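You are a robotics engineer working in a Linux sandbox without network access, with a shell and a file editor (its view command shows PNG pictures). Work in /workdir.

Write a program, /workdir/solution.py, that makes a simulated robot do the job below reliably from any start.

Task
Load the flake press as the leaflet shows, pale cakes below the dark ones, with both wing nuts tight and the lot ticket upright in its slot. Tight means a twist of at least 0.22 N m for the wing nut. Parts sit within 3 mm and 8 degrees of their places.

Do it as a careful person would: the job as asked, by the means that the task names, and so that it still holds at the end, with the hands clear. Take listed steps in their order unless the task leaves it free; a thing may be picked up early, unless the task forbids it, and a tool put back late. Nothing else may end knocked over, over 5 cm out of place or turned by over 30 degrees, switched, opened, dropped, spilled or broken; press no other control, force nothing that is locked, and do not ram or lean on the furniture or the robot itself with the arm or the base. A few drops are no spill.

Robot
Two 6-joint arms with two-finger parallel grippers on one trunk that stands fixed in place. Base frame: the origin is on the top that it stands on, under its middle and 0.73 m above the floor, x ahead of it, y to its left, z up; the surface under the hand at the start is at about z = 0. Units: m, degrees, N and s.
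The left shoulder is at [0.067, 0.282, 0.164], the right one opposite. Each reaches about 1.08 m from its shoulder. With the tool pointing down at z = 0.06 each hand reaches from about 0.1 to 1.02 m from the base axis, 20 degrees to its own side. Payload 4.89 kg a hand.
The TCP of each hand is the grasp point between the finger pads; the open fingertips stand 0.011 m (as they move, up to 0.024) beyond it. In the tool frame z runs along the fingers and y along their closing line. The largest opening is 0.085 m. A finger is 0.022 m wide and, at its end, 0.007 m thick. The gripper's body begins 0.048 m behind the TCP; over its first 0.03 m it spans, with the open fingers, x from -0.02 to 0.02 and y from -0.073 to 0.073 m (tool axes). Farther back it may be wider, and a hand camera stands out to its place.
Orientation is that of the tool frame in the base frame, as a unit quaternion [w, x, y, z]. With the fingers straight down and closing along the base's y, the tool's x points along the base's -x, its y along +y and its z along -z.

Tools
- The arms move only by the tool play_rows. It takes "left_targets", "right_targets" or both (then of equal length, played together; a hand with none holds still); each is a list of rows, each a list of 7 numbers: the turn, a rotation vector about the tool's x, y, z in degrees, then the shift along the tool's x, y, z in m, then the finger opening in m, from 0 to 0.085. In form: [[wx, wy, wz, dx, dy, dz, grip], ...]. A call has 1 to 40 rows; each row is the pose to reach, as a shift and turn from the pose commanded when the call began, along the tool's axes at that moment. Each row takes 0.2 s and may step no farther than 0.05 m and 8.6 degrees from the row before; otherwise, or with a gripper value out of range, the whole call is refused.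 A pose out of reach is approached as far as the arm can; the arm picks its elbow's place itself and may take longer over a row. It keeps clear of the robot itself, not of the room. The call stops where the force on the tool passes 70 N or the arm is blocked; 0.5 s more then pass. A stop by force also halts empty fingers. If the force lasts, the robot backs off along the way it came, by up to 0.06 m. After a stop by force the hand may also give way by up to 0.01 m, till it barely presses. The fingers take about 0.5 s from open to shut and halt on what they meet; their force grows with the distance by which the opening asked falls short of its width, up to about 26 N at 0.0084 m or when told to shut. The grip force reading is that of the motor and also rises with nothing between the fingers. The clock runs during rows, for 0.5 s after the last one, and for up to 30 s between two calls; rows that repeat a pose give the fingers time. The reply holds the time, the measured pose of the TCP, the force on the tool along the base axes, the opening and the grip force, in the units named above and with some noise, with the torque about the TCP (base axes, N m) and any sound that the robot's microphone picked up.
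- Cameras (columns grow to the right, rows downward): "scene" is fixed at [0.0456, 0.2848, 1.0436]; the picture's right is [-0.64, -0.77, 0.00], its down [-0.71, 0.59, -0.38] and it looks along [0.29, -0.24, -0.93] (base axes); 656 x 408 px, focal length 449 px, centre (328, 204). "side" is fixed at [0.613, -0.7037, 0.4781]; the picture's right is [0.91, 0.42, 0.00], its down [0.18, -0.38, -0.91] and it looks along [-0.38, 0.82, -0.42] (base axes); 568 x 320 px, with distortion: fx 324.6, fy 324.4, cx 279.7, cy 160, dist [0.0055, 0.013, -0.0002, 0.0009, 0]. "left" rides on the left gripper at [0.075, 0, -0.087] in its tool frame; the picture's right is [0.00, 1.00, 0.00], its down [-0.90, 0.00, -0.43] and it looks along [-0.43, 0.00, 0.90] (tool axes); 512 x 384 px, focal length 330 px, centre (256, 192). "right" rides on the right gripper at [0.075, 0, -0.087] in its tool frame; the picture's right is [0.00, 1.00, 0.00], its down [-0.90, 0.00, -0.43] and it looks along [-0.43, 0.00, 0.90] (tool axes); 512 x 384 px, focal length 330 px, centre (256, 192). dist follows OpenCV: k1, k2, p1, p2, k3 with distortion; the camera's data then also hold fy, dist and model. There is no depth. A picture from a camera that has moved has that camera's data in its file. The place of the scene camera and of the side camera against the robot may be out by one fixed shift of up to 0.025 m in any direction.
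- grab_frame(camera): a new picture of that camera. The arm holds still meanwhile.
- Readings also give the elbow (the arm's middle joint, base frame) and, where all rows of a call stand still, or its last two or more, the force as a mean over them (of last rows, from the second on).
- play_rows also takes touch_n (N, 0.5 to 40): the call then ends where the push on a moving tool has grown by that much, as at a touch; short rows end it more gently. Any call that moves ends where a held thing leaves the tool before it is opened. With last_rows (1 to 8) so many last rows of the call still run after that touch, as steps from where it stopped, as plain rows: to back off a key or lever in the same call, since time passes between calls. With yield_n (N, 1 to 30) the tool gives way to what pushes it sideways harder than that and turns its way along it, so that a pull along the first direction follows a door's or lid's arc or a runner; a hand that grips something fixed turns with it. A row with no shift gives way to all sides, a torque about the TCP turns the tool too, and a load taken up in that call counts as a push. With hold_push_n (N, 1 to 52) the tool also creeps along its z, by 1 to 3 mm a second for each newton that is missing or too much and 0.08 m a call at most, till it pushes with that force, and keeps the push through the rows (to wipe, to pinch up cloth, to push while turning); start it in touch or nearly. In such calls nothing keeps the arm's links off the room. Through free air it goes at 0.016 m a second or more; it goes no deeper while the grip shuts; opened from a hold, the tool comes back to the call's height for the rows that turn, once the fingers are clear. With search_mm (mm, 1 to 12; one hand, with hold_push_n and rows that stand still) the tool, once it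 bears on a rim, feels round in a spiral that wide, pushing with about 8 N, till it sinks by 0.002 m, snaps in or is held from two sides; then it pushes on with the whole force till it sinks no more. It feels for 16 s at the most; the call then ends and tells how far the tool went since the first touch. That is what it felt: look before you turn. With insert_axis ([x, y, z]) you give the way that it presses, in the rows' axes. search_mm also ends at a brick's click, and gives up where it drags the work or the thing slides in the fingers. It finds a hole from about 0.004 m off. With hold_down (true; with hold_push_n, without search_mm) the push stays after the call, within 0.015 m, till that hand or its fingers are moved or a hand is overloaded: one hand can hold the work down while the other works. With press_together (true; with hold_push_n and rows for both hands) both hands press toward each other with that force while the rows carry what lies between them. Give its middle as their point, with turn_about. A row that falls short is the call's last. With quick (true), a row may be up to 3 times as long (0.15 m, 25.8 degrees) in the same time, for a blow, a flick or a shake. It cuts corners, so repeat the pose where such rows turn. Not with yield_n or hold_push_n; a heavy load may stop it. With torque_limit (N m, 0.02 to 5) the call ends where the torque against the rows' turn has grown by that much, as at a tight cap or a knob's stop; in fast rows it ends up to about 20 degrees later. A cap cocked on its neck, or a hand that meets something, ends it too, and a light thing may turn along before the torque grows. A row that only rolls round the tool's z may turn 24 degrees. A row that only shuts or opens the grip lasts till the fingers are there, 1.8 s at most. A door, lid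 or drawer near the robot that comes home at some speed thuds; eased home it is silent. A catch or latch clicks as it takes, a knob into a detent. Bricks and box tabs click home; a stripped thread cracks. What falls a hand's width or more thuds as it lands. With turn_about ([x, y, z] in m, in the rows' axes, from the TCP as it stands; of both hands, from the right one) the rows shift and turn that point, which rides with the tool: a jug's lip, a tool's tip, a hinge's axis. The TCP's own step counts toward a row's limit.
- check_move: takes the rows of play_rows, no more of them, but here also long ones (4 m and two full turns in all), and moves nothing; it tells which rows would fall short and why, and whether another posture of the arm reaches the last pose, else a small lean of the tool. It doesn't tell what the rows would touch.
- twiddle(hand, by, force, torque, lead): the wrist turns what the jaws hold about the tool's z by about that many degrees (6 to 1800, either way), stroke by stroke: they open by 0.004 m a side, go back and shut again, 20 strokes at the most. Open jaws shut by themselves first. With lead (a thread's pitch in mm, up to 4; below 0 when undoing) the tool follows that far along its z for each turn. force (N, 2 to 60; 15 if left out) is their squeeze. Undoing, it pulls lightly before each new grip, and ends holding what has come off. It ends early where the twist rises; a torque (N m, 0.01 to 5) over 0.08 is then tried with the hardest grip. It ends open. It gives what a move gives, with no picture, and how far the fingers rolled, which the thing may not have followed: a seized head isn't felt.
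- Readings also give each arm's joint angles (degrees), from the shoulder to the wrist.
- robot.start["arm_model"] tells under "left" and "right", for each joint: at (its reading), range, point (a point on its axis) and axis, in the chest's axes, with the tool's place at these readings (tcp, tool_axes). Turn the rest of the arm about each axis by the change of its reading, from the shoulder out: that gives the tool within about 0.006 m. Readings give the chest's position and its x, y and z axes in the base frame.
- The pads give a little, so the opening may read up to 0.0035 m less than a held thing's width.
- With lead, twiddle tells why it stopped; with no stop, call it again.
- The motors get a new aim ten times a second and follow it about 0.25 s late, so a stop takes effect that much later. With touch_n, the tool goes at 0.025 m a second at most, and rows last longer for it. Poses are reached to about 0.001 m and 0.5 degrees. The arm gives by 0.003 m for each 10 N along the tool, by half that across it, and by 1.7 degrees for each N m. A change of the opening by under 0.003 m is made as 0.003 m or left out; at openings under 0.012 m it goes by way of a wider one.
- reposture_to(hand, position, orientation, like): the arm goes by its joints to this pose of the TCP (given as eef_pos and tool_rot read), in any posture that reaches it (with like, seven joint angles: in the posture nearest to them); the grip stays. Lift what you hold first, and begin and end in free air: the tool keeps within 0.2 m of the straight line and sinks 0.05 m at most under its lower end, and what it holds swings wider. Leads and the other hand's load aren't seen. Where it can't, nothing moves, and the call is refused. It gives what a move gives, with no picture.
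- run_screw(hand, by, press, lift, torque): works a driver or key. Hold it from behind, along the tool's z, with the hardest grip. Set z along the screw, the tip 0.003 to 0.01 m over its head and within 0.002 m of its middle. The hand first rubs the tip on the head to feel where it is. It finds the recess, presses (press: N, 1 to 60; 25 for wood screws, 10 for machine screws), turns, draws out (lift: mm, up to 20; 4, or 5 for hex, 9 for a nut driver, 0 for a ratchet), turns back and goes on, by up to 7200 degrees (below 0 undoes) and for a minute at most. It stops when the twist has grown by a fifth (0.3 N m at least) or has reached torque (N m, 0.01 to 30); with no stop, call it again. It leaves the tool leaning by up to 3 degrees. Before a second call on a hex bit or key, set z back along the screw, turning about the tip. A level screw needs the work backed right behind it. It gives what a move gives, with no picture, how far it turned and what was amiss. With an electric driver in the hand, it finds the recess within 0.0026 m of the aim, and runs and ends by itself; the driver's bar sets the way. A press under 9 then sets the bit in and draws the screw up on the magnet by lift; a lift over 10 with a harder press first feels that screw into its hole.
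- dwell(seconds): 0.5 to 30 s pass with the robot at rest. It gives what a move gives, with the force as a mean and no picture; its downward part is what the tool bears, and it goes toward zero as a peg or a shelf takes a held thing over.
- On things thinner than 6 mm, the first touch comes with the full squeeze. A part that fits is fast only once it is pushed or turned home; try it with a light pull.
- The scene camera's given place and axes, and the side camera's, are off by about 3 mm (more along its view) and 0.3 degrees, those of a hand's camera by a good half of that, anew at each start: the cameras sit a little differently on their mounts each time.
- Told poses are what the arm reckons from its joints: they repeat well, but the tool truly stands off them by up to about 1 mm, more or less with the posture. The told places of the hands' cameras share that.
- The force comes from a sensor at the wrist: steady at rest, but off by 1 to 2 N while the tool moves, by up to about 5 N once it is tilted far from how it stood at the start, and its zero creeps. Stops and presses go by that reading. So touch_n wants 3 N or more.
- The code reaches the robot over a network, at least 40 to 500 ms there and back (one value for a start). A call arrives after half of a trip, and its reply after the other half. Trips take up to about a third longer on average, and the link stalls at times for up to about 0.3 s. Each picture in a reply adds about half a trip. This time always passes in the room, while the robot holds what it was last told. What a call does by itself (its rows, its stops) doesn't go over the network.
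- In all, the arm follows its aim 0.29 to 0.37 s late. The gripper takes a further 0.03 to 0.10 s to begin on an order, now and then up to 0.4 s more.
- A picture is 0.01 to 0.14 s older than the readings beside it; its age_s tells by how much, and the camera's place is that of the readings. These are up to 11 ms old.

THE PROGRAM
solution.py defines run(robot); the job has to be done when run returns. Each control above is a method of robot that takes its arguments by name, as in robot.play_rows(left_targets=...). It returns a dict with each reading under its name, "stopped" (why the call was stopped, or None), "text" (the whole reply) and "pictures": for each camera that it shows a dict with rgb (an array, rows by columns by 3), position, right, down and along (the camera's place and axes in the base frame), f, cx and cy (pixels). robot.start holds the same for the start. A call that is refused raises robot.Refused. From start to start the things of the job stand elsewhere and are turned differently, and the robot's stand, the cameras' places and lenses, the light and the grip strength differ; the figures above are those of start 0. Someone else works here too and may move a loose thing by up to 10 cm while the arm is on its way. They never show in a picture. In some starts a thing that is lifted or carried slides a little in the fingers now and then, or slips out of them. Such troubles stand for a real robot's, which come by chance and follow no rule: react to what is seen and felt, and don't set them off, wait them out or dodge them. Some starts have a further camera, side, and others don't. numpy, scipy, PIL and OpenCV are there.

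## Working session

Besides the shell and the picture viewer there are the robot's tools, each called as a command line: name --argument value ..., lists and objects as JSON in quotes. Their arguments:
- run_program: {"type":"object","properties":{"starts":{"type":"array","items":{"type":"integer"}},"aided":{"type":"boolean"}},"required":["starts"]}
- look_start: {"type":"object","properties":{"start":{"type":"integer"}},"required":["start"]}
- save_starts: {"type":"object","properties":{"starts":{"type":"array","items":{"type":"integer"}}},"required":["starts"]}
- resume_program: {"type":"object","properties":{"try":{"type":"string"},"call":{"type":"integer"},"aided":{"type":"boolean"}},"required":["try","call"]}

Start 0 reads:
t: 0.0
left_eef_pos: [0.4692, 0.3074, 0.3787]
left_tool_rot: [0.001, 0.0, 1.0, 0.0]
left_ft_force: [0.0, 0.0, 0.0]
left_wrist_torque: [0.0, 0.0, 0.0]
left_finger_gap: 0.0853
left_grip_force: 0.1
left_joint angles: [-3.1, -11.9, 0.0, 95.9, 84.1, 90.0, -3.0]
left_elbow: [-0.027, 0.4082, 0.5801]
right_eef_pos: [0.584, -0.1248, 0.3118]
right_tool_rot: [0.001, 0.001, 1.0, 0.0]
right_ft_force: [0.0, 0.0, 0.0]
right_wrist_torque: [0.0, 0.0, 0.0]
right_finger_gap: 0.0853
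right_grip_force: 0.0
right_joint angles: [16.5, 12.9, 0.0, 80.7, 93.7, 90.0, 16.6]
right_elbow: [0.1491, -0.3861, 0.5779]
chest position: [0.0002, -0.0001, 0.1639]
chest axes: [[1.0, -0.0002, 0.0], [0.0002, 1.0, 0.0], [0.0, 0.0, 1.0]]
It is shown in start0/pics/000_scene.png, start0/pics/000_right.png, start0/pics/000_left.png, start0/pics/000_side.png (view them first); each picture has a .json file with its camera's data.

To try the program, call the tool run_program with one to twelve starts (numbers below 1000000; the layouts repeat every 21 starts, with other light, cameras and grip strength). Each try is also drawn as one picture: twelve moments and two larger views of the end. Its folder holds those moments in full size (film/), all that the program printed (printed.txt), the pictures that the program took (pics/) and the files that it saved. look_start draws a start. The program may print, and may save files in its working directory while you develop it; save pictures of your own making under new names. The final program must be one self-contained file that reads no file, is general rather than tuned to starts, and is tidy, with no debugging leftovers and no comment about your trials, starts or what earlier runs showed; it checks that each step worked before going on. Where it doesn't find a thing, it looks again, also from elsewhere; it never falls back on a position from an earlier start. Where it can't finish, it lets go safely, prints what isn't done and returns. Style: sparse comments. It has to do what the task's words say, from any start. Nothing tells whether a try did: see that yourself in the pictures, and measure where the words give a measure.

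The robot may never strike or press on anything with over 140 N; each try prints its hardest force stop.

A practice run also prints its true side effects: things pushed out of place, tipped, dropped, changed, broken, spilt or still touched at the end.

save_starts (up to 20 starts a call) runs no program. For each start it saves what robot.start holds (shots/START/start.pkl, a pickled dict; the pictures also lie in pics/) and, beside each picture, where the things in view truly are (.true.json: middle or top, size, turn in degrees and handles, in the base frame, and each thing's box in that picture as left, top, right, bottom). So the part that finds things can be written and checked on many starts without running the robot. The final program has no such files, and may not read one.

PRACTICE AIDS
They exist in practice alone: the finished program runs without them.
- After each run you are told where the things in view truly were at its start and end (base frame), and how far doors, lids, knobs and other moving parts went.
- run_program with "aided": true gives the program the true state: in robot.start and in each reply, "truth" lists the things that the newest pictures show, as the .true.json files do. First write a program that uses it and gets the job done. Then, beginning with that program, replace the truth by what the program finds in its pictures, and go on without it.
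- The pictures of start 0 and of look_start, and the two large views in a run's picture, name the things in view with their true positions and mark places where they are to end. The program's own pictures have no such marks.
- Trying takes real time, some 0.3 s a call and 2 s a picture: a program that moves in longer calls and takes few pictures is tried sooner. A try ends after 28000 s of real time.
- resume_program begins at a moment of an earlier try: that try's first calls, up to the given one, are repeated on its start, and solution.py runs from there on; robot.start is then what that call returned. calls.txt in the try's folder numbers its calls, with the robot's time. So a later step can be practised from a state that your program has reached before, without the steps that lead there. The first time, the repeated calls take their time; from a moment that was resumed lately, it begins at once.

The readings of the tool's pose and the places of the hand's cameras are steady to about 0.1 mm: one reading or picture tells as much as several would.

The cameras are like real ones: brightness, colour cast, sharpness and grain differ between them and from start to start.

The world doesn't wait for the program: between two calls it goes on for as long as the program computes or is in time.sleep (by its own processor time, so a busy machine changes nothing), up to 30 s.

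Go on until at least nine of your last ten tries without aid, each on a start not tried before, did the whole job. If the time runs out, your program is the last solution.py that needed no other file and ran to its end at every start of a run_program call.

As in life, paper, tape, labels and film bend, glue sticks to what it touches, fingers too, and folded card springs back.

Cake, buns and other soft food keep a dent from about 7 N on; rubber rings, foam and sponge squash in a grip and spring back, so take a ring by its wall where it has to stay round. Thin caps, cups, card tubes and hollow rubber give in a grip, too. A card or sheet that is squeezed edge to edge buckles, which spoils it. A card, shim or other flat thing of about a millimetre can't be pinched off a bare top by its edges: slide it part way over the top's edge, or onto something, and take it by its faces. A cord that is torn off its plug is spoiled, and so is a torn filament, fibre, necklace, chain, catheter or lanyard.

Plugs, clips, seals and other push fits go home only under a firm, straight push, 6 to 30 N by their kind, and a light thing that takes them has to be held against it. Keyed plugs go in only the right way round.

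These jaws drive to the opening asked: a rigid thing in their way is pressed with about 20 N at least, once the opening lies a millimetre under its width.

```bash
cd /workdir; ls -laR . | head -50; for f in start0/pics/*.json; do echo $f; cat $f; echo; done; nproc; free -g; python3 -c "import cv2, scipy, numpy; print(cv2.__version__, scipy.__version__, numpy.__version__)"
```

```text
.:
total 16
drwxr-xr-x  4 agent agent 4096 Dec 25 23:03 .
drwxr-xr-x 22 root  root  4096 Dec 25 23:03 ..
drwxr-xr-x  2 agent agent 4096 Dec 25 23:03 pics
drwxr-xr-x  3 agent agent 4096 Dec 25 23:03 start0

./pics:
total 8
drwxr-xr-x 2 agent agent 4096 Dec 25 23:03 .
drwxr-xr-x 4 agent agent 4096 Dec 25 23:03 ..

./start0:
total 12
drwxr-xr-x 3 agent agent 4096 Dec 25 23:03 .
drwxr-xr-x 4 agent agent 4096 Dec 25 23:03 ..
drwxr-xr-x 2 agent agent 4096 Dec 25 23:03 pics

./start0/pics:
total 1236
drwxr-xr-x 2 agent agent   4096 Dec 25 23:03 .
drwxr-xr-x 3 agent agent   4096 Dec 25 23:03 ..
-rw-r--r-- 1 agent agent    195 Jan  1  1970 000_left.json
-rw-r--r-- 1 agent agent 280575 Jan  1  1970 000_left.png
-rw-r--r-- 1 agent agent    197 Jan  1  1970 000_right.json
-rw-r--r-- 1 agent agent 252237 Jan  1  1970 000_right.png
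-rw-r--r-- 1 agent agent    199 Jan  1  1970 000_scene.json
-rw-r--r-- 1 agent agent 401727 Jan  1  1970 000_scene.png
-rw-r--r-- 1 agent agent    274 Jan  1  1970 000_side.json
-rw-r--r-- 1 agent agent 297140 Jan  1  1970 000_side.png
start0/pics/000_left.json
{"position": [0.3944, 0.3079, 0.4672], "right": [-0.0021, 1.0, 0.0001], "down": [0.9023, 0.0018, 0.4311], "along": [0.4311, 0.0011, -0.9023], "f": 330.3, "cx": 256.0, "cy": 192.0, "age_s": 0.041}
start0/pics/000_right.json
{"position": [0.5095, -0.1242, 0.3981], "right": [-0.0003, 1.0, 0.0012], "down": [0.9026, -0.0002, 0.4304], "along": [0.4304, 0.0012, -0.9026], "f": 330.3, "cx": 256.0, "cy": 192.0, "age_s": 0.023}
start0/pics/000_scene.json
{"position": [0.0456, 0.2848, 1.0436], "right": [-0.6382, -0.7699, 0.0], "down": [-0.7126, 0.5907, -0.3786], "along": [0.2915, -0.2416, -0.9256], "f": 449.2, "cx": 328.0, "cy": 204.0, "age_s": 0.107}
start0/pics/000_side.json
{"position": [0.613, -0.7037, 0.4781], "right": [0.9089, 0.4171, 0.0], "down": [0.1755, -0.3824, -0.9072], "along": [-0.3784, 0.8245, -0.4207], "f": 324.6, "cx": 279.7, "cy": 160.0, "fy": 324.4, "dist": [0.0055, 0.013, -0.0002, 0.0009, 0], "model": "radial", "age_s": 0.051}
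2
               total        used        free      shared  buff/cache   available
Mem:               3           0           3           0           0           3
Swap:              0           0           0
4.12.0 1.16.1 2.3.5
```

View /workdir/start0/pics/000_scene.png

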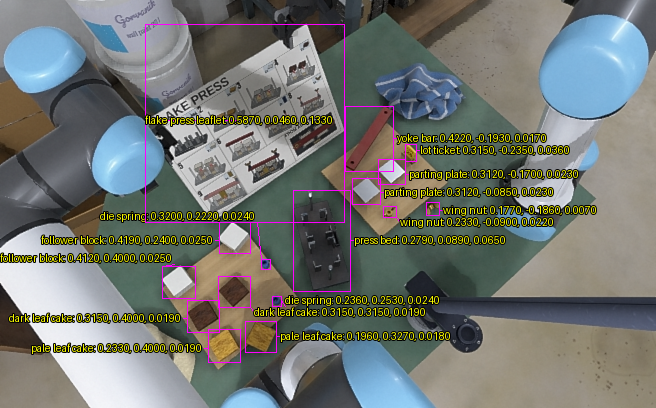

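View /workdir/start0/pics/000_right.png

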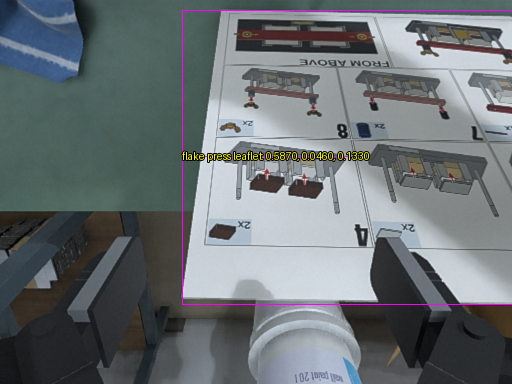

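View /workdir/start0/pics/000_left.png

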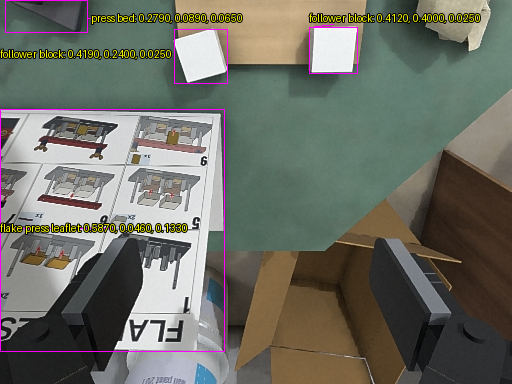

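View /workdir/start0/pics/000_side.png

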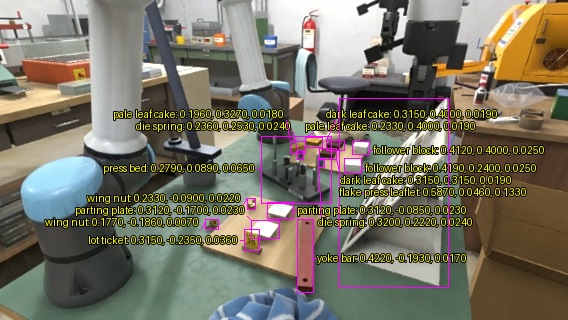

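save_starts --starts '[0,1,2,3,4,5,6,7,8,9,10,11,12,13,14,15,16,17,18,19]'

```text
shots/0: start.pkl, pics/000_scene.true.json, pics/000_right.true.json, pics/000_left.true.json, pics/000_side.true.json
shots/1: start.pkl, pics/000_scene.true.json, pics/000_right.true.json, pics/000_left.true.json, pics/000_side.true.json
shots/2: start.pkl, pics/000_scene.true.json, pics/000_right.true.json, pics/000_left.true.json, pics/000_side.true.json
shots/3: start.pkl, pics/000_scene.true.json, pics/000_right.true.json, pics/000_left.true.json, pics/000_side.true.json
shots/4: start.pkl, pics/000_scene.true.json, pics/000_right.true.json, pics/000_left.true.json, pics/000_side.true.json
shots/5: start.pkl, pics/000_scene.true.json, pics/000_right.true.json, pics/000_left.true.json, pics/000_side.true.json
shots/6: start.pkl, pics/000_scene.true.json, pics/000_right.true.json, pics/000_left.true.json, pics/000_side.true.json
shots/7: start.pkl, pics/000_scene.true.json, pics/000_right.true.json, pics/000_left.true.json, pics/000_side.true.json
shots/8: start.pkl, pics/000_scene.true.json, pics/000_right.true.json, pics/000_left.true.json, pics/000_side.true.json
shots/9: start.pkl, pics/000_scene.true.json, pics/000_right.true.json, pics/000_left.true.json, pics/000_side.true.json
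shots/10: start.pkl, pics/000_scene.true.json, pics/000_right.true.json, pics/000_left.true.json, pics/000_side.true.json
shots/11: start.pkl, pics/000_scene.true.json, pics/000_right.true.json, pics/000_left.true.json, pics/000_side.true.json
shots/12: start.pkl, pics/000_scene.true.json, pics/000_right.true.json, pics/000_left.true.json, pics/000_side.true.json
shots/13: start.pkl, pics/000_scene.true.json, pics/000_right.true.json, pics/000_left.true.json, pics/000_side.true.json
shots/14: start.pkl, pics/000_scene.true.json, pics/000_right.true.json, pics/000_left.true.json, pics/000_side.true.json
shots/15: start.pkl, pics/000_scene.true.json, pics/000_right.true.json, pics/000_left.true.json, pics/000_side.true.json
shots/16: start.pkl, pics/000_scene.true.json, pics/000_right.true.json, pics/000_left.true.json, pics/000_side.true.json
shots/17: start.pkl, pics/000_scene.true.json, pics/000_right.true.json, pics/000_left.true.json, pics/000_side.true.json
shots/18: start.pkl, pics/000_scene.true.json, pics/000_right.true.json, pics/000_left.true.json, pics/000_side.true.json
shots/19: start.pkl, pics/000_scene.true.json, pics/000_right.true.json, pics/000_left.true.json, pics/000_side.true.json
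```

```bash
cd /workdir; ls shots/0 shots/0/pics; cat shots/0/pics/000_scene.true.json; python3 -c "
import pickle
s=pickle.load(open('shots/0/start.pkl','rb'))
for k,v in s.items():
    if k=='pictures':
        for c,p in v.items(): print(c,{a:(b if a!='rgb' else b.shape) for a,b in p.items()})
    else: print(k,v)
"
```

```text
shots/0:
pics
start.pkl

shots/0/pics:
000_left.json
000_left.png
000_left.true.json
000_right.json
000_right.png
000_right.true.json
000_scene.json
000_scene.png
000_scene.true.json
000_side.json
000_side.png
000_side.true.json
{"time_s": 0.0, "things": [{"name": "press bed", "centre": [0.279, 0.089, 0.065], "size": [0.21, 0.09, 0.131], "yaw": -25.0, "tilt": 0, "foot_top_z": [0.0, 0.131], "box": [293, 190, 350, 291]}, {"name": "pale leaf cake", "centre": [0.233, 0.4, 0.019], "size": [0.05, 0.05, 0.016], "yaw": -95.0, "tilt": 0, "foot_top_z": [0.011, 0.027], "box": [208, 329, 240, 362]}, {"name": "dark leaf cake", "centre": [0.315, 0.4, 0.019], "size": [0.05, 0.05, 0.016], "yaw": -95.0, "tilt": 0, "foot_top_z": [0.011, 0.027], "box": [187, 300, 219, 332]}, {"name": "parting plate", "centre": [0.312, -0.085, 0.023], "size": [0.05, 0.05, 0.005], "yaw": -90.0, "tilt": 0, "foot_top_z": [0.02, 0.025], "box": [352, 178, 380, 204]}, {"name": "follower block", "centre": [0.412, 0.4, 0.025], "size": [0.05, 0.05, 0.028], "yaw": 1.0, "tilt": 0, "foot_top_z": [0.011, 0.039], "box": [162, 266, 195, 298]}, {"name": "die spring", "centre": [0.236, 0.253, 0.024], "size": [0.018, 0.018, 0.026], "yaw": 7.0, "tilt": 0, "foot_top_z": [0.011, 0.037], "box": [272, 296, 281, 306]}, {"name": "pale leaf cake", "centre": [0.196, 0.327, 0.018], "size": [0.05, 0.05, 0.016], "yaw": 27.0, "tilt": 19, "foot_top_z": [0.0, 0.036], "box": [245, 321, 276, 352]}, {"name": "dark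 leaf cake", "centre": [0.315, 0.315, 0.019], "size": [0.05, 0.05, 0.016], "yaw": -85.0, "tilt": 0, "foot_top_z": [0.011, 0.027], "box": [218, 276, 250, 307]}, {"name": "parting plate", "centre": [0.312, -0.17, 0.023], "size": [0.05, 0.05, 0.005], "yaw": -90.0, "tilt": 0, "foot_top_z": [0.02, 0.025], "box": [378, 159, 405, 184]}, {"name": "follower block", "centre": [0.419, 0.24, 0.025], "size": [0.05, 0.05, 0.028], "yaw": 105.0, "tilt": 0, "foot_top_z": [0.011, 0.039], "box": [219, 222, 250, 253]}, {"name": "die spring", "centre": [0.32, 0.222, 0.024], "size": [0.018, 0.018, 0.026], "yaw": -129.0, "tilt": 0, "foot_top_z": [0.011, 0.037], "box": [261, 259, 270, 269]}, {"name": "yoke bar", "centre": [0.422, -0.193, 0.017], "size": [0.208, 0.028, 0.012], "yaw": 109.0, "tilt": 0, "foot_top_z": [0.011, 0.023], "box": [345, 106, 393, 171]}, {"name": "lot ticket", "centre": [0.315, -0.235, 0.036], "size": [0.03, 0.004, 0.05], "yaw": 180.0, "tilt": 0, "foot_top_z": [0.011, 0.061], "box": [405, 144, 416, 161]}, {"name": "wing nut", "centre": [0.233, -0.09, 0.022], "size": [0.04, 0.018, 0.021], "yaw": 90.0, "tilt": 0, "foot_top_z": [0.011, 0.032], "box": [383, 206, 396, 217]}, {"name": "wing nut", "centre": [0.177, -0.186, 0.007], "size": [0.04, 0.018, 0.021], "yaw": 88.0, "tilt": 122, "foot_top_z": [-0.006, 0.021], "box": [426, 202, 439, 215]}, {"name": "flake press leaflet", "centre": [0.587, 0.046, 0.133], "size": [0.42, 0.193, 0.265], "yaw": -91.0, "tilt": 0, "foot_top_z": [0.0, 0.265], "box": [145, 24, 344, 222]}]}stopped None
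text t: 0.0
left_eef_pos: [0.4692, 0.3074, 0.3787]
left_tool_rot: [0.001, 0.0, 1.0, 0.0]
left_ft_force: [0.0, 0.0, 0.0]
left_wrist_torque: [0.0, 0.0, 0.0]
left_finger_gap: 0.0853
left_grip_force: 0.1
left_joint angles: [-3.1, -11.9, 0.0, 95.9, 84.1, 90.0, -3.0]
left_elbow: [-0.027, 0.4082, 0.5801]
right_eef_pos: [0.584, -0.1248, 0.3118]
right_tool_rot: [0.001, 0.001, 1.0, 0.0]
right_ft_force: [0.0, 0.0, 0.0]
right_wrist_torque: [0.0, 0.0, 0.0]
right_finger_gap: 0.0853
right_grip_force: 0.0
right_joint angles: [16.5, 12.9, 0.0, 80.7, 93.7, 90.0, 16.6]
right_elbow: [0.1491, -0.3861, 0.5779]
chest position: [0.0002, -0.0001, 0.1639]
chest axes: [[1.0, -0.0002, 0.0], [0.0002, 1.0, 0.0], [0.0, 0.0, 1.0]]
t 0.0
left_eef_pos [0.4692, 0.3074, 0.3787]
left_tool_rot [0.001, 0.0, 1.0, 0.0]
left_ft_force [0.0, 0.0, 0.0]
left_wrist_torque [0.0, 0.0, 0.0]
left_finger_gap 0.0853
left_grip_force 0.1
left_joint angles [-3.1, -11.9, 0.0, 95.9, 84.1, 90.0, -3.0]
left_elbow [-0.027, 0.4082, 0.5801]
right_eef_pos [0.584, -0.1248, 0.3118]
right_tool_rot [0.001, 0.001, 1.0, 0.0]
right_ft_force [0.0, 0.0, 0.0]
right_wrist_torque [0.0, 0.0, 0.0]
right_finger_gap 0.0853
right_grip_force 0.0
right_joint angles [16.5, 12.9, 0.0, 80.7, 93.7, 90.0, 16.6]
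right_elbow [0.1491, -0.3861, 0.5779]
chest position [0.0002, -0.0001, 0.1639]
chest axes [[1.0, -0.0002, 0.0], [0.0002, 1.0, 0.0], [0.0, 0.0, 1.0]]
scene {'position': array([0.0456, 0.2848, 1.0436]), 'right': array([-0.6382, -0.7699,  0.    ]), 'down': array([-0.7126,  0.5907, -0.3786]), 'along': array([ 0.2915, -0.2416, -0.9256]), 'f': 449.2, 'cx': 328.0, 'cy': 204.0, 'age_s': 0.107, 'rgb': (408, 656, 3)}
right {'position': array([ 0.5095, -0.1242,  0.3981]), 'right': array([-3.0e-04,  1.0e+00,  1.2e-03]), 'down': array([ 9.026e-01, -2.000e-04,  4.304e-01]), 'along': array([ 0.4304,  0.0012, -0.9026]), 'f': 330.3, 'cx': 256.0, 'cy': 192.0, 'age_s': 0.023, 'rgb': (384, 512, 3)}
left {'position': array([0.3944, 0.3079, 0.4672]), 'right': array([-2.1e-03,  1.0e+00,  1.0e-04]), 'down': array([0.9023, 0.0018, 0.4311]), 'along': array([ 0.4311,  0.0011, -0.9023]), 'f': 330.3, 'cx': 256.0, 'cy': 192.0, 'age_s': 0.041, 'rgb': (384, 512, 3)}
side {'position': array([ 0.613 , -0.7037,  0.4781]), 'right': array([0.9089, 0.4171, 0.    ]), 'down': array([ 0.1755, -0.3824, -0.9072]), 'along': array([-0.3784,  0.8245, -0.4207]), 'f': 324.6, 'cx': 279.7, 'cy': 160.0, 'fy': 324.4, 'dist': array([ 0.0055,  0.013 , -0.0002,  0.0009,  0.    ]), 'model': 'radial', 'age_s': 0.051, 'rgb': (320, 568, 3)}
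arm_model {'left': {'at': [-3.05, -11.87, 0.0, 95.91, 84.12, 89.96, -3.02], 'range': [[-170.0, 170.0], [-95.0, 112.0], [0.0, 0.0], [2.0, 164.0], [-66.0, 273.0], [-170.0, 170.0], [-175.0, 175.0]], 'point': [[0.06, 0.42, 0.0], [0.0673, 0.2822, 0.0], [0.0673, 0.2822, 0.0], [-0.0269, 0.4084, 0.4159], [0.3624, 0.4291, 0.4567], [0.3691, 0.3023, 0.4567], [0.4692, 0.3076, 0.3568]], 'axis': [[0.0, 0.0, -1.0], [-0.0533, 0.9986, 0.0], [0.0, 0.0, 0.0], [-0.0533, 0.9986, 0.0], [0.0533, -0.9986, 0.0], [0.9986, 0.0533, 0.0015], [-0.0015, 0.0006, 1.0]], 'slides': [False, False, False, False, False, False, False], 'tcp': [0.4694, 0.3075, 0.2148], 'tool_axes': [[-1.0, -0.0006, -0.0015], [-0.0006, 1.0, -0.0006], [0.0015, -0.0006, -1.0]]}, 'right': {'at': [16.53, 12.88, 0.0, 80.74, 93.68, 90.0, 16.6], 'range': [[-170.0, 170.0], [-95.0, 112.0], [0.0, 0.0], [2.0, 164.0], [-66.0, 273.0], [-170.0, 170.0], [-175.0, 175.0]], 'point': [[0.06, -0.42, 0.0], [0.0207, -0.2877, 0.0], [0.0207, -0.2877, 0.0], [0.1488, -0.3863, 0.4143], [0.5239, -0.2751, 0.3896], [0.4878, -0.1533, 0.3896], [0.5837, -0.1248, 0.2897]], 'axis': [[0.0, 0.0, 1.0], [-0.2844, 0.9587, 0.0], [0.0, 0.0, 0.0], [-0.2844, 0.9587, 0.0], [0.2844, -0.9587, 0.0], [-0.9587, -0.2844, -0.001], [0.001, 0.0004, -1.0]], 'slides': [False, False, False, False, False, False, False], 'tcp': [0.5839, -0.1248, 0.1476], 'tool_axes': [[-1.0, 0.0013, -0.001], [0.0013, 1.0, 0.0004], [0.001, 0.0004, -1.0]]}}
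```

save_starts --starts '[20]'

```text
shots/20: start.pkl, pics/000_scene.true.json, pics/000_right.true.json, pics/000_left.true.json, pics/000_side.true.json
```

```bash
cd /workdir; python3 -c "
import json,glob,cv2,numpy as np,pickle
for s in range(21):
    t=json.load(open(f'shots/{s}/pics/000_scene.true.json'))
    st=pickle.load(open(f'shots/{s}/start.pkl','rb'))
    print('==',s, list(st['pictures']), st['left_eef_pos'], st['right_eef_pos'], st['chest position'], st['pictures']['scene']['position'], st['pictures']['scene']['f'], st['pictures']['left']['f'],st['pictures']['scene']['rgb'].shape,st['pictures']['left']['rgb'].shape)
    for x in t['things']:
        print('  ',x['name'],x['centre'],x['size'],x['yaw'],x['tilt'],x['foot_top_z'])
" > /tmp/all.txt; head -120 /tmp/all.txt
python3 -c "
import cv2,numpy as np
im=cv2.imread('shots/0/pics/000_scene.png')
cv2.imwrite('/tmp/a.png',cv2.resize(im,None,fx=2.5,fy=2.5,interpolation=cv2.INTER_CUBIC))
im=cv2.imread('shots/0/pics/000_side.png')
cv2.imwrite('/tmp/b.png',cv2.resize(im[100:,150:480],None,fx=4,fy=4,interpolation=cv2.INTER_CUBIC))
"
```

```text
== 0 ['scene', 'right', 'left', 'side'] [0.4692, 0.3074, 0.3787] [0.584, -0.1248, 0.3118] [0.0002, -0.0001, 0.1639] [0.0456 0.2848 1.0436] 449.2 330.3 (408, 656, 3) (384, 512, 3)
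   press bed [0.279, 0.089, 0.065] [0.21, 0.09, 0.131] -25.0 0 [0.0, 0.131]
   pale leaf cake [0.233, 0.4, 0.019] [0.05, 0.05, 0.016] -95.0 0 [0.011, 0.027]
   dark leaf cake [0.315, 0.4, 0.019] [0.05, 0.05, 0.016] -95.0 0 [0.011, 0.027]
   parting plate [0.312, -0.085, 0.023] [0.05, 0.05, 0.005] -90.0 0 [0.02, 0.025]
   follower block [0.412, 0.4, 0.025] [0.05, 0.05, 0.028] 1.0 0 [0.011, 0.039]
   die spring [0.236, 0.253, 0.024] [0.018, 0.018, 0.026] 7.0 0 [0.011, 0.037]
   pale leaf cake [0.196, 0.327, 0.018] [0.05, 0.05, 0.016] 27.0 19 [0.0, 0.036]
   dark leaf cake [0.315, 0.315, 0.019] [0.05, 0.05, 0.016] -85.0 0 [0.011, 0.027]
   parting plate [0.312, -0.17, 0.023] [0.05, 0.05, 0.005] -90.0 0 [0.02, 0.025]
   follower block [0.419, 0.24, 0.025] [0.05, 0.05, 0.028] 105.0 0 [0.011, 0.039]
   die spring [0.32, 0.222, 0.024] [0.018, 0.018, 0.026] -129.0 0 [0.011, 0.037]
   yoke bar [0.422, -0.193, 0.017] [0.208, 0.028, 0.012] 109.0 0 [0.011, 0.023]
   lot ticket [0.315, -0.235, 0.036] [0.03, 0.004, 0.05] 180.0 0 [0.011, 0.061]
   wing nut [0.233, -0.09, 0.022] [0.04, 0.018, 0.021] 90.0 0 [0.011, 0.032]
   wing nut [0.177, -0.186, 0.007] [0.04, 0.018, 0.021] 88.0 122 [-0.006, 0.021]
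   flake press leaflet [0.587, 0.046, 0.133] [0.42, 0.193, 0.265] -91.0 0 [0.0, 0.265]
== 1 ['scene', 'right', 'left', 'side'] [0.6161, 0.2655, 0.3287] [0.5496, -0.33, 0.3572] [-0.0001, 0.0001, 0.1639] [0.3494 0.2195 1.0481] 481.8 330.3 (408, 656, 3) (384, 512, 3)
   press bed [0.315, -0.027, 0.065] [0.21, 0.09, 0.131] -14.0 0 [0.0, 0.131]
   pale leaf cake [0.196, 0.306, 0.018] [0.05, 0.05, 0.016] -69.0 19 [0.0, 0.036]
   dark leaf cake [0.202, 0.139, 0.019] [0.05, 0.05, 0.016] -130.0 0 [0.011, 0.027]
   parting plate [0.312, -0.185, 0.023] [0.05, 0.05, 0.005] -90.0 0 [0.02, 0.025]
   follower block [0.44, 0.241, 0.023] [0.05, 0.05, 0.028] -56.0 15 [0.0, 0.045]
   die spring [0.299, 0.13, 0.024] [0.018, 0.018, 0.026] -152.0 0 [0.011, 0.037]
   pale leaf cake [0.352, 0.31, 0.019] [0.05, 0.05, 0.016] -102.0 0 [0.011, 0.027]
   dark leaf cake [0.315, 0.215, 0.019] [0.05, 0.05, 0.016] -85.0 0 [0.011, 0.027]
   parting plate [0.312, -0.27, 0.023] [0.05, 0.05, 0.005] -90.0 0 [0.02, 0.025]
   follower block [0.424, 0.151, 0.025] [0.05, 0.05, 0.028] -61.0 0 [0.011, 0.039]
   die spring [0.224, 0.213, 0.024] [0.018, 0.018, 0.026] 79.0 0 [0.011, 0.037]
   yoke bar [0.4, -0.25, 0.017] [0.208, 0.028, 0.012] -90.0 0 [0.011, 0.023]
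   lot ticket [0.315, -0.335, 0.036] [0.03, 0.004, 0.05] 180.0 0 [0.011, 0.061]
   wing nut [0.266, -0.343, 0.022] [0.04, 0.018, 0.021] -17.0 0 [0.011, 0.032]
   wing nut [0.225, -0.192, 0.022] [0.04, 0.018, 0.021] -91.0 0 [0.011, 0.032]
   flake press leaflet [0.604, 0.054, 0.133] [0.42, 0.193, 0.265] -90.0 0 [0.0, 0.265]
== 2 ['scene', 'right', 'left', 'side'] [0.5238, 0.2002, 0.364] [0.4815, -0.2889, 0.3794] [-0.0002, 0.0, 0.1641] [0.0433 0.0649 1.0582] 414.2 330.3 (408, 656, 3) (384, 512, 3)
   press bed [0.335, -0.021, 0.065] [0.21, 0.09, 0.131] 32.0 0 [0.0, 0.131]
   pale leaf cake [0.233, 0.319, 0.019] [0.05, 0.05, 0.016] 114.0 0 [0.011, 0.027]
   dark leaf cake [0.315, 0.3, 0.019] [0.05, 0.05, 0.016] -95.0 0 [0.011, 0.027]
   parting plate [0.312, -0.185, 0.023] [0.05, 0.05, 0.005] -90.0 0 [0.02, 0.025]
   follower block [0.397, 0.3, 0.025] [0.05, 0.05, 0.028] -90.0 0 [0.011, 0.039]
   die spring [0.22, 0.122, 0.024] [0.018, 0.018, 0.026] -151.0 0 [0.011, 0.037]
   pale leaf cake [0.222, 0.218, 0.019] [0.05, 0.05, 0.016] -118.0 0 [0.011, 0.027]
   dark leaf cake [0.315, 0.215, 0.019] [0.05, 0.05, 0.016] -85.0 0 [0.011, 0.027]
   parting plate [0.312, -0.27, 0.023] [0.05, 0.05, 0.005] -90.0 0 [0.02, 0.025]
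   follower block [0.428, 0.223, 0.025] [0.05, 0.05, 0.028] 167.0 0 [0.011, 0.039]
   die spring [0.386, 0.133, 0.024] [0.018, 0.018, 0.026] 3.0 0 [0.011, 0.037]
   yoke bar [0.4, -0.25, 0.017] [0.208, 0.028, 0.012] -90.0 0 [0.011, 0.023]
   lot ticket [0.315, -0.335, 0.036] [0.03, 0.004, 0.05] 180.0 0 [0.011, 0.061]
   wing nut [0.21, -0.205, 0.022] [0.04, 0.018, 0.021] 175.0 0 [0.011, 0.032]
   wing nut [0.215, -0.249, 0.022] [0.04, 0.018, 0.021] 54.0 0 [0.011, 0.032]
   flake press leaflet [0.61, -0.024, 0.133] [0.42, 0.193, 0.265] -92.0 0 [0.0, 0.265]
== 3 ['scene', 'right', 'left', 'side'] [0.5246, 0.197, 0.3744] [0.465, -0.3138, 0.4087] [0.0001, 0.0001, 0.164] [ 0.0265 -0.09    1.0566] 433.0 330.3 (408, 656, 3) (384, 512, 3)
   press bed [0.275, -0.016, 0.065] [0.21, 0.09, 0.131] 157.0 0 [0.0, 0.131]
   pale leaf cake [0.205, 0.318, 0.019] [0.05, 0.05, 0.016] -15.0 0 [0.011, 0.027]
   dark leaf cake [0.315, 0.3, 0.019] [0.05, 0.05, 0.016] -95.0 0 [0.011, 0.027]
   parting plate [0.312, -0.185, 0.023] [0.05, 0.05, 0.005] -90.0 0 [0.02, 0.025]
   follower block [0.397, 0.3, 0.025] [0.05, 0.05, 0.028] -90.0 0 [0.011, 0.039]
   die spring [0.326, 0.152, 0.024] [0.018, 0.018, 0.026] 75.0 0 [0.011, 0.037]
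   pale leaf cake [0.202, 0.164, 0.019] [0.05, 0.05, 0.016] 135.0 0 [0.011, 0.027]
   dark leaf cake [0.315, 0.215, 0.019] [0.05, 0.05, 0.016] -85.0 0 [0.011, 0.027]
   parting plate [0.312, -0.27, 0.023] [0.05, 0.05, 0.005] -90.0 0 [0.02, 0.025]
   follower block [0.397, 0.215, 0.025] [0.05, 0.05, 0.028] -90.0 0 [0.011, 0.039]
   die spring [0.217, 0.231, 0.024] [0.018, 0.018, 0.026] 151.0 0 [0.011, 0.037]
   yoke bar [0.4, -0.25, 0.017] [0.208, 0.028, 0.012] -90.0 0 [0.011, 0.023]
   lot ticket [0.315, -0.335, 0.036] [0.03, 0.004, 0.05] 180.0 0 [0.011, 0.061]
   wing nut [0.233, -0.19, 0.022] [0.04, 0.018, 0.021] 90.0 0 [0.011, 0.032]
   wing nut [0.237, -0.322, 0.022] [0.04, 0.018, 0.021] -39.0 0 [0.011, 0.032]
   flake press leaflet [0.594, 0.049, 0.133] [0.42, 0.193, 0.265] -85.0 0 [0.0, 0.265]
== 4 ['scene', 'right', 'left', 'side'] [0.5447, 0.3133, 0.3885] [0.4683, -0.0784, 0.3527] [0.0, 0.0, 0.1639] [0.2481 0.1433 1.0942] 512.8 330.3 (408, 656, 3) (384, 512, 3)
   press bed [0.357, 0.109, 0.065] [0.21, 0.09, 0.131] 176.0 0 [0.0, 0.131]
   pale leaf cake [0.316, 0.304, 0.019] [0.05, 0.05, 0.016] -18.0 0 [0.011, 0.027]
   dark leaf cake [0.336, 0.4, 0.019] [0.05, 0.05, 0.016] 130.0 0 [0.011, 0.027]
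   parting plate [0.312, -0.085, 0.023] [0.05, 0.05, 0.005] -90.0 0 [0.02, 0.025]
   follower block [0.428, 0.392, 0.025] [0.05, 0.05, 0.028] -11.0 0 [0.011, 0.039]
   die spring [0.399, 0.244, 0.024] [0.018, 0.018, 0.026] -144.0 0 [0.011, 0.037]
   pale leaf cake [0.204, 0.22, 0.019] [0.05, 0.05, 0.016] 148.0 0 [0.011, 0.027]
   dark leaf cake [0.228, 0.311, 0.019] [0.05, 0.05, 0.016] 22.0 0 [0.011, 0.027]
   parting plate [0.312, -0.17, 0.023] [0.05, 0.05, 0.005] -90.0 0 [0.02, 0.025]
   follower block [0.397, 0.315, 0.025] [0.05, 0.05, 0.028] -90.0 0 [0.011, 0.039]
   die spring [0.326, 0.187, 0.009] [0.018, 0.018, 0.026] -179.0 90 [-0.004, 0.022]
   yoke bar [0.428, -0.177, 0.017] [0.208, 0.028, 0.012] 87.0 0 [0.011, 0.023]
   lot ticket [0.315, -0.235, 0.036] [0.03, 0.004, 0.05] -180.0 0 [0.011, 0.061]
   wing nut [0.255, -0.106, 0.022] [0.04, 0.018, 0.021] -98.0 0 [0.011, 0.032]
   wing nut [0.374, -0.238, 0.022] [0.04, 0.018, 0.021] 52.0 0 [0.011, 0.032]
   flake press leaflet [0.583, 0.082, 0.133] [0.42, 0.193, 0.265] -91.0 0 [0.0, 0.265]
== 5 ['scene', 'right', 'left', 'side'] [0.52, 0.2094, 0.3715] [0.4742, -0.3001, 0.3567] [0.0, -0.0, 0.164] [ 0.2324 -0.1108  1.0613] 406.3 330.3 (408, 656, 3) (384, 512, 3)
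   press bed [0.263, -0.002, 0.065] [0.21, 0.09, 0.131] -26.0 0 [0.0, 0.131]
   pale leaf cake [0.219, 0.334, 0.019] [0.05, 0.05, 0.016] -150.0 0 [0.011, 0.027]
   dark leaf cake [0.312, 0.311, 0.019] [0.05, 0.05, 0.016] -94.0 0 [0.011, 0.027]
   parting plate [0.312, -0.185, 0.023] [0.05, 0.05, 0.005] -90.0 0 [0.02, 0.025]
   follower block [0.422, 0.307, 0.025] [0.05, 0.05, 0.028] -159.0 0 [0.011, 0.039]
   die spring [0.227, 0.152, 0.024] [0.018, 0.018, 0.026] 155.0 0 [0.011, 0.037]
   pale leaf cake [0.236, 0.259, 0.019] [0.05, 0.05, 0.016] -2.0 0 [0.011, 0.027]
   dark leaf cake [0.313, 0.226, 0.019] [0.05, 0.05, 0.016] -84.0 0 [0.011, 0.027]
   parting plate [0.312, -0.27, 0.023] [0.05, 0.05, 0.005] -90.0 0 [0.02, 0.025]
   follower block [0.319, 0.151, 0.025] [0.05, 0.05, 0.028] 126.0 0 [0.011, 0.039]
   die spring [0.392, 0.165, 0.024] [0.018, 0.018, 0.026] 12.0 0 [0.011, 0.037]
   yoke bar [0.436, -0.193, 0.015] [0.208, 0.028, 0.012] 98.0 19 [0.0, 0.031]
   lot ticket [0.315, -0.335, 0.036] [0.03, 0.004, 0.05] -180.0 0 [0.011, 0.061]
   wing nut [0.23, -0.308, 0.022] [0.04, 0.018, 0.021] 125.0 0 [0.011, 0.032]
   wing nut [0.219, -0.25, 0.022] [0.04, 0.018, 0.021] 18.0 0 [0.011, 0.032]
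   flake press leaflet [0.607, -0.026, 0.133] [0.42, 0.193, 0.265] -93.0 0 [0.0, 0.265]
== 6 ['scene', 'right', 'left', 'side'] [0.4733, 0.0383, 0.3885] [0.5886, -0.4424, 0.3526] [0.0002, -0.0002, 0.1638] [ 0.2812 -0.3154  1.1008] 493.2 330.3 (408, 656, 3) (384, 512, 3)
   press bed [0.338, -0.063, 0.065] [0.21, 0.09, 0.131] -90.0 0 [0.0, 0.131]
   pale leaf cake [0.218, 0.241, 0.019] [0.05, 0.05, 0.016] 0.0 0 [0.011, 0.027]
   dark leaf cake [0.315, 0.25, 0.019] [0.05, 0.05, 0.016] -95.0 0 [0.011, 0.027]
   parting plate [0.312, -0.235, 0.023] [0.05, 0.05, 0.005] -90.0 0 [0.02, 0.025]
   follower block [0.44, 0.24, 0.022] [0.05, 0.05, 0.028] 103.0 17 [0.0, 0.045]
   die spring [0.282, 0.069, 0.024] [0.018, 0.018, 0.026] 80.0 0 [0.011, 0.037]
   pale leaf cake [0.234, 0.146, 0.019] [0.05, 0.05, 0.016] 110.0 0 [0.011, 0.027]
   dark leaf cake [0.328, 0.176, 0.019] [0.05, 0.05, 0.016] -57.0 0 [0.011, 0.027]
   parting plate [0.312, -0.32, 0.023] [0.05, 0.05, 0.005] -90.0 0 [0.02, 0.025]
   follower block [0.422, 0.117, 0.025] [0.05, 0.05, 0.028] -144.0 0 [0.011, 0.039]
   die spring [0.334, 0.093, 0.024] [0.018, 0.018, 0.026] 27.0 0 [0.011, 0.037]
   yoke bar [0.4, -0.3, 0.017] [0.208, 0.028, 0.012] -90.0 0 [0.011, 0.023]
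   lot ticket [0.315, -0.385, 0.036] [0.03, 0.004, 0.05] 180.0 0 [0.011, 0.061]
   wing nut [0.203, -0.385, 0.022] [0.04, 0.018, 0.021] 66.0 0 [0.011, 0.032]
   wing nut [0.171, -0.312, 0.007] [0.04, 0.018, 0.021] -87.0 122 [-0.006, 0.021]
   flake press leaflet [0.585, -0.094, 0.133] [0.42, 0.193, 0.265] -91.0 0 [0.0, 0.265]
== 7 ['scene', 'right', 'left', 'side'] [0.5168, 0.3109, 0.374] [0.4566, -0.1299, 0.4138] [0.0001, 0.0001, 0.164] [ 0.0968 -0.083   1.0435] 423.7 330.3 (408, 656, 3) (384, 512, 3)
```

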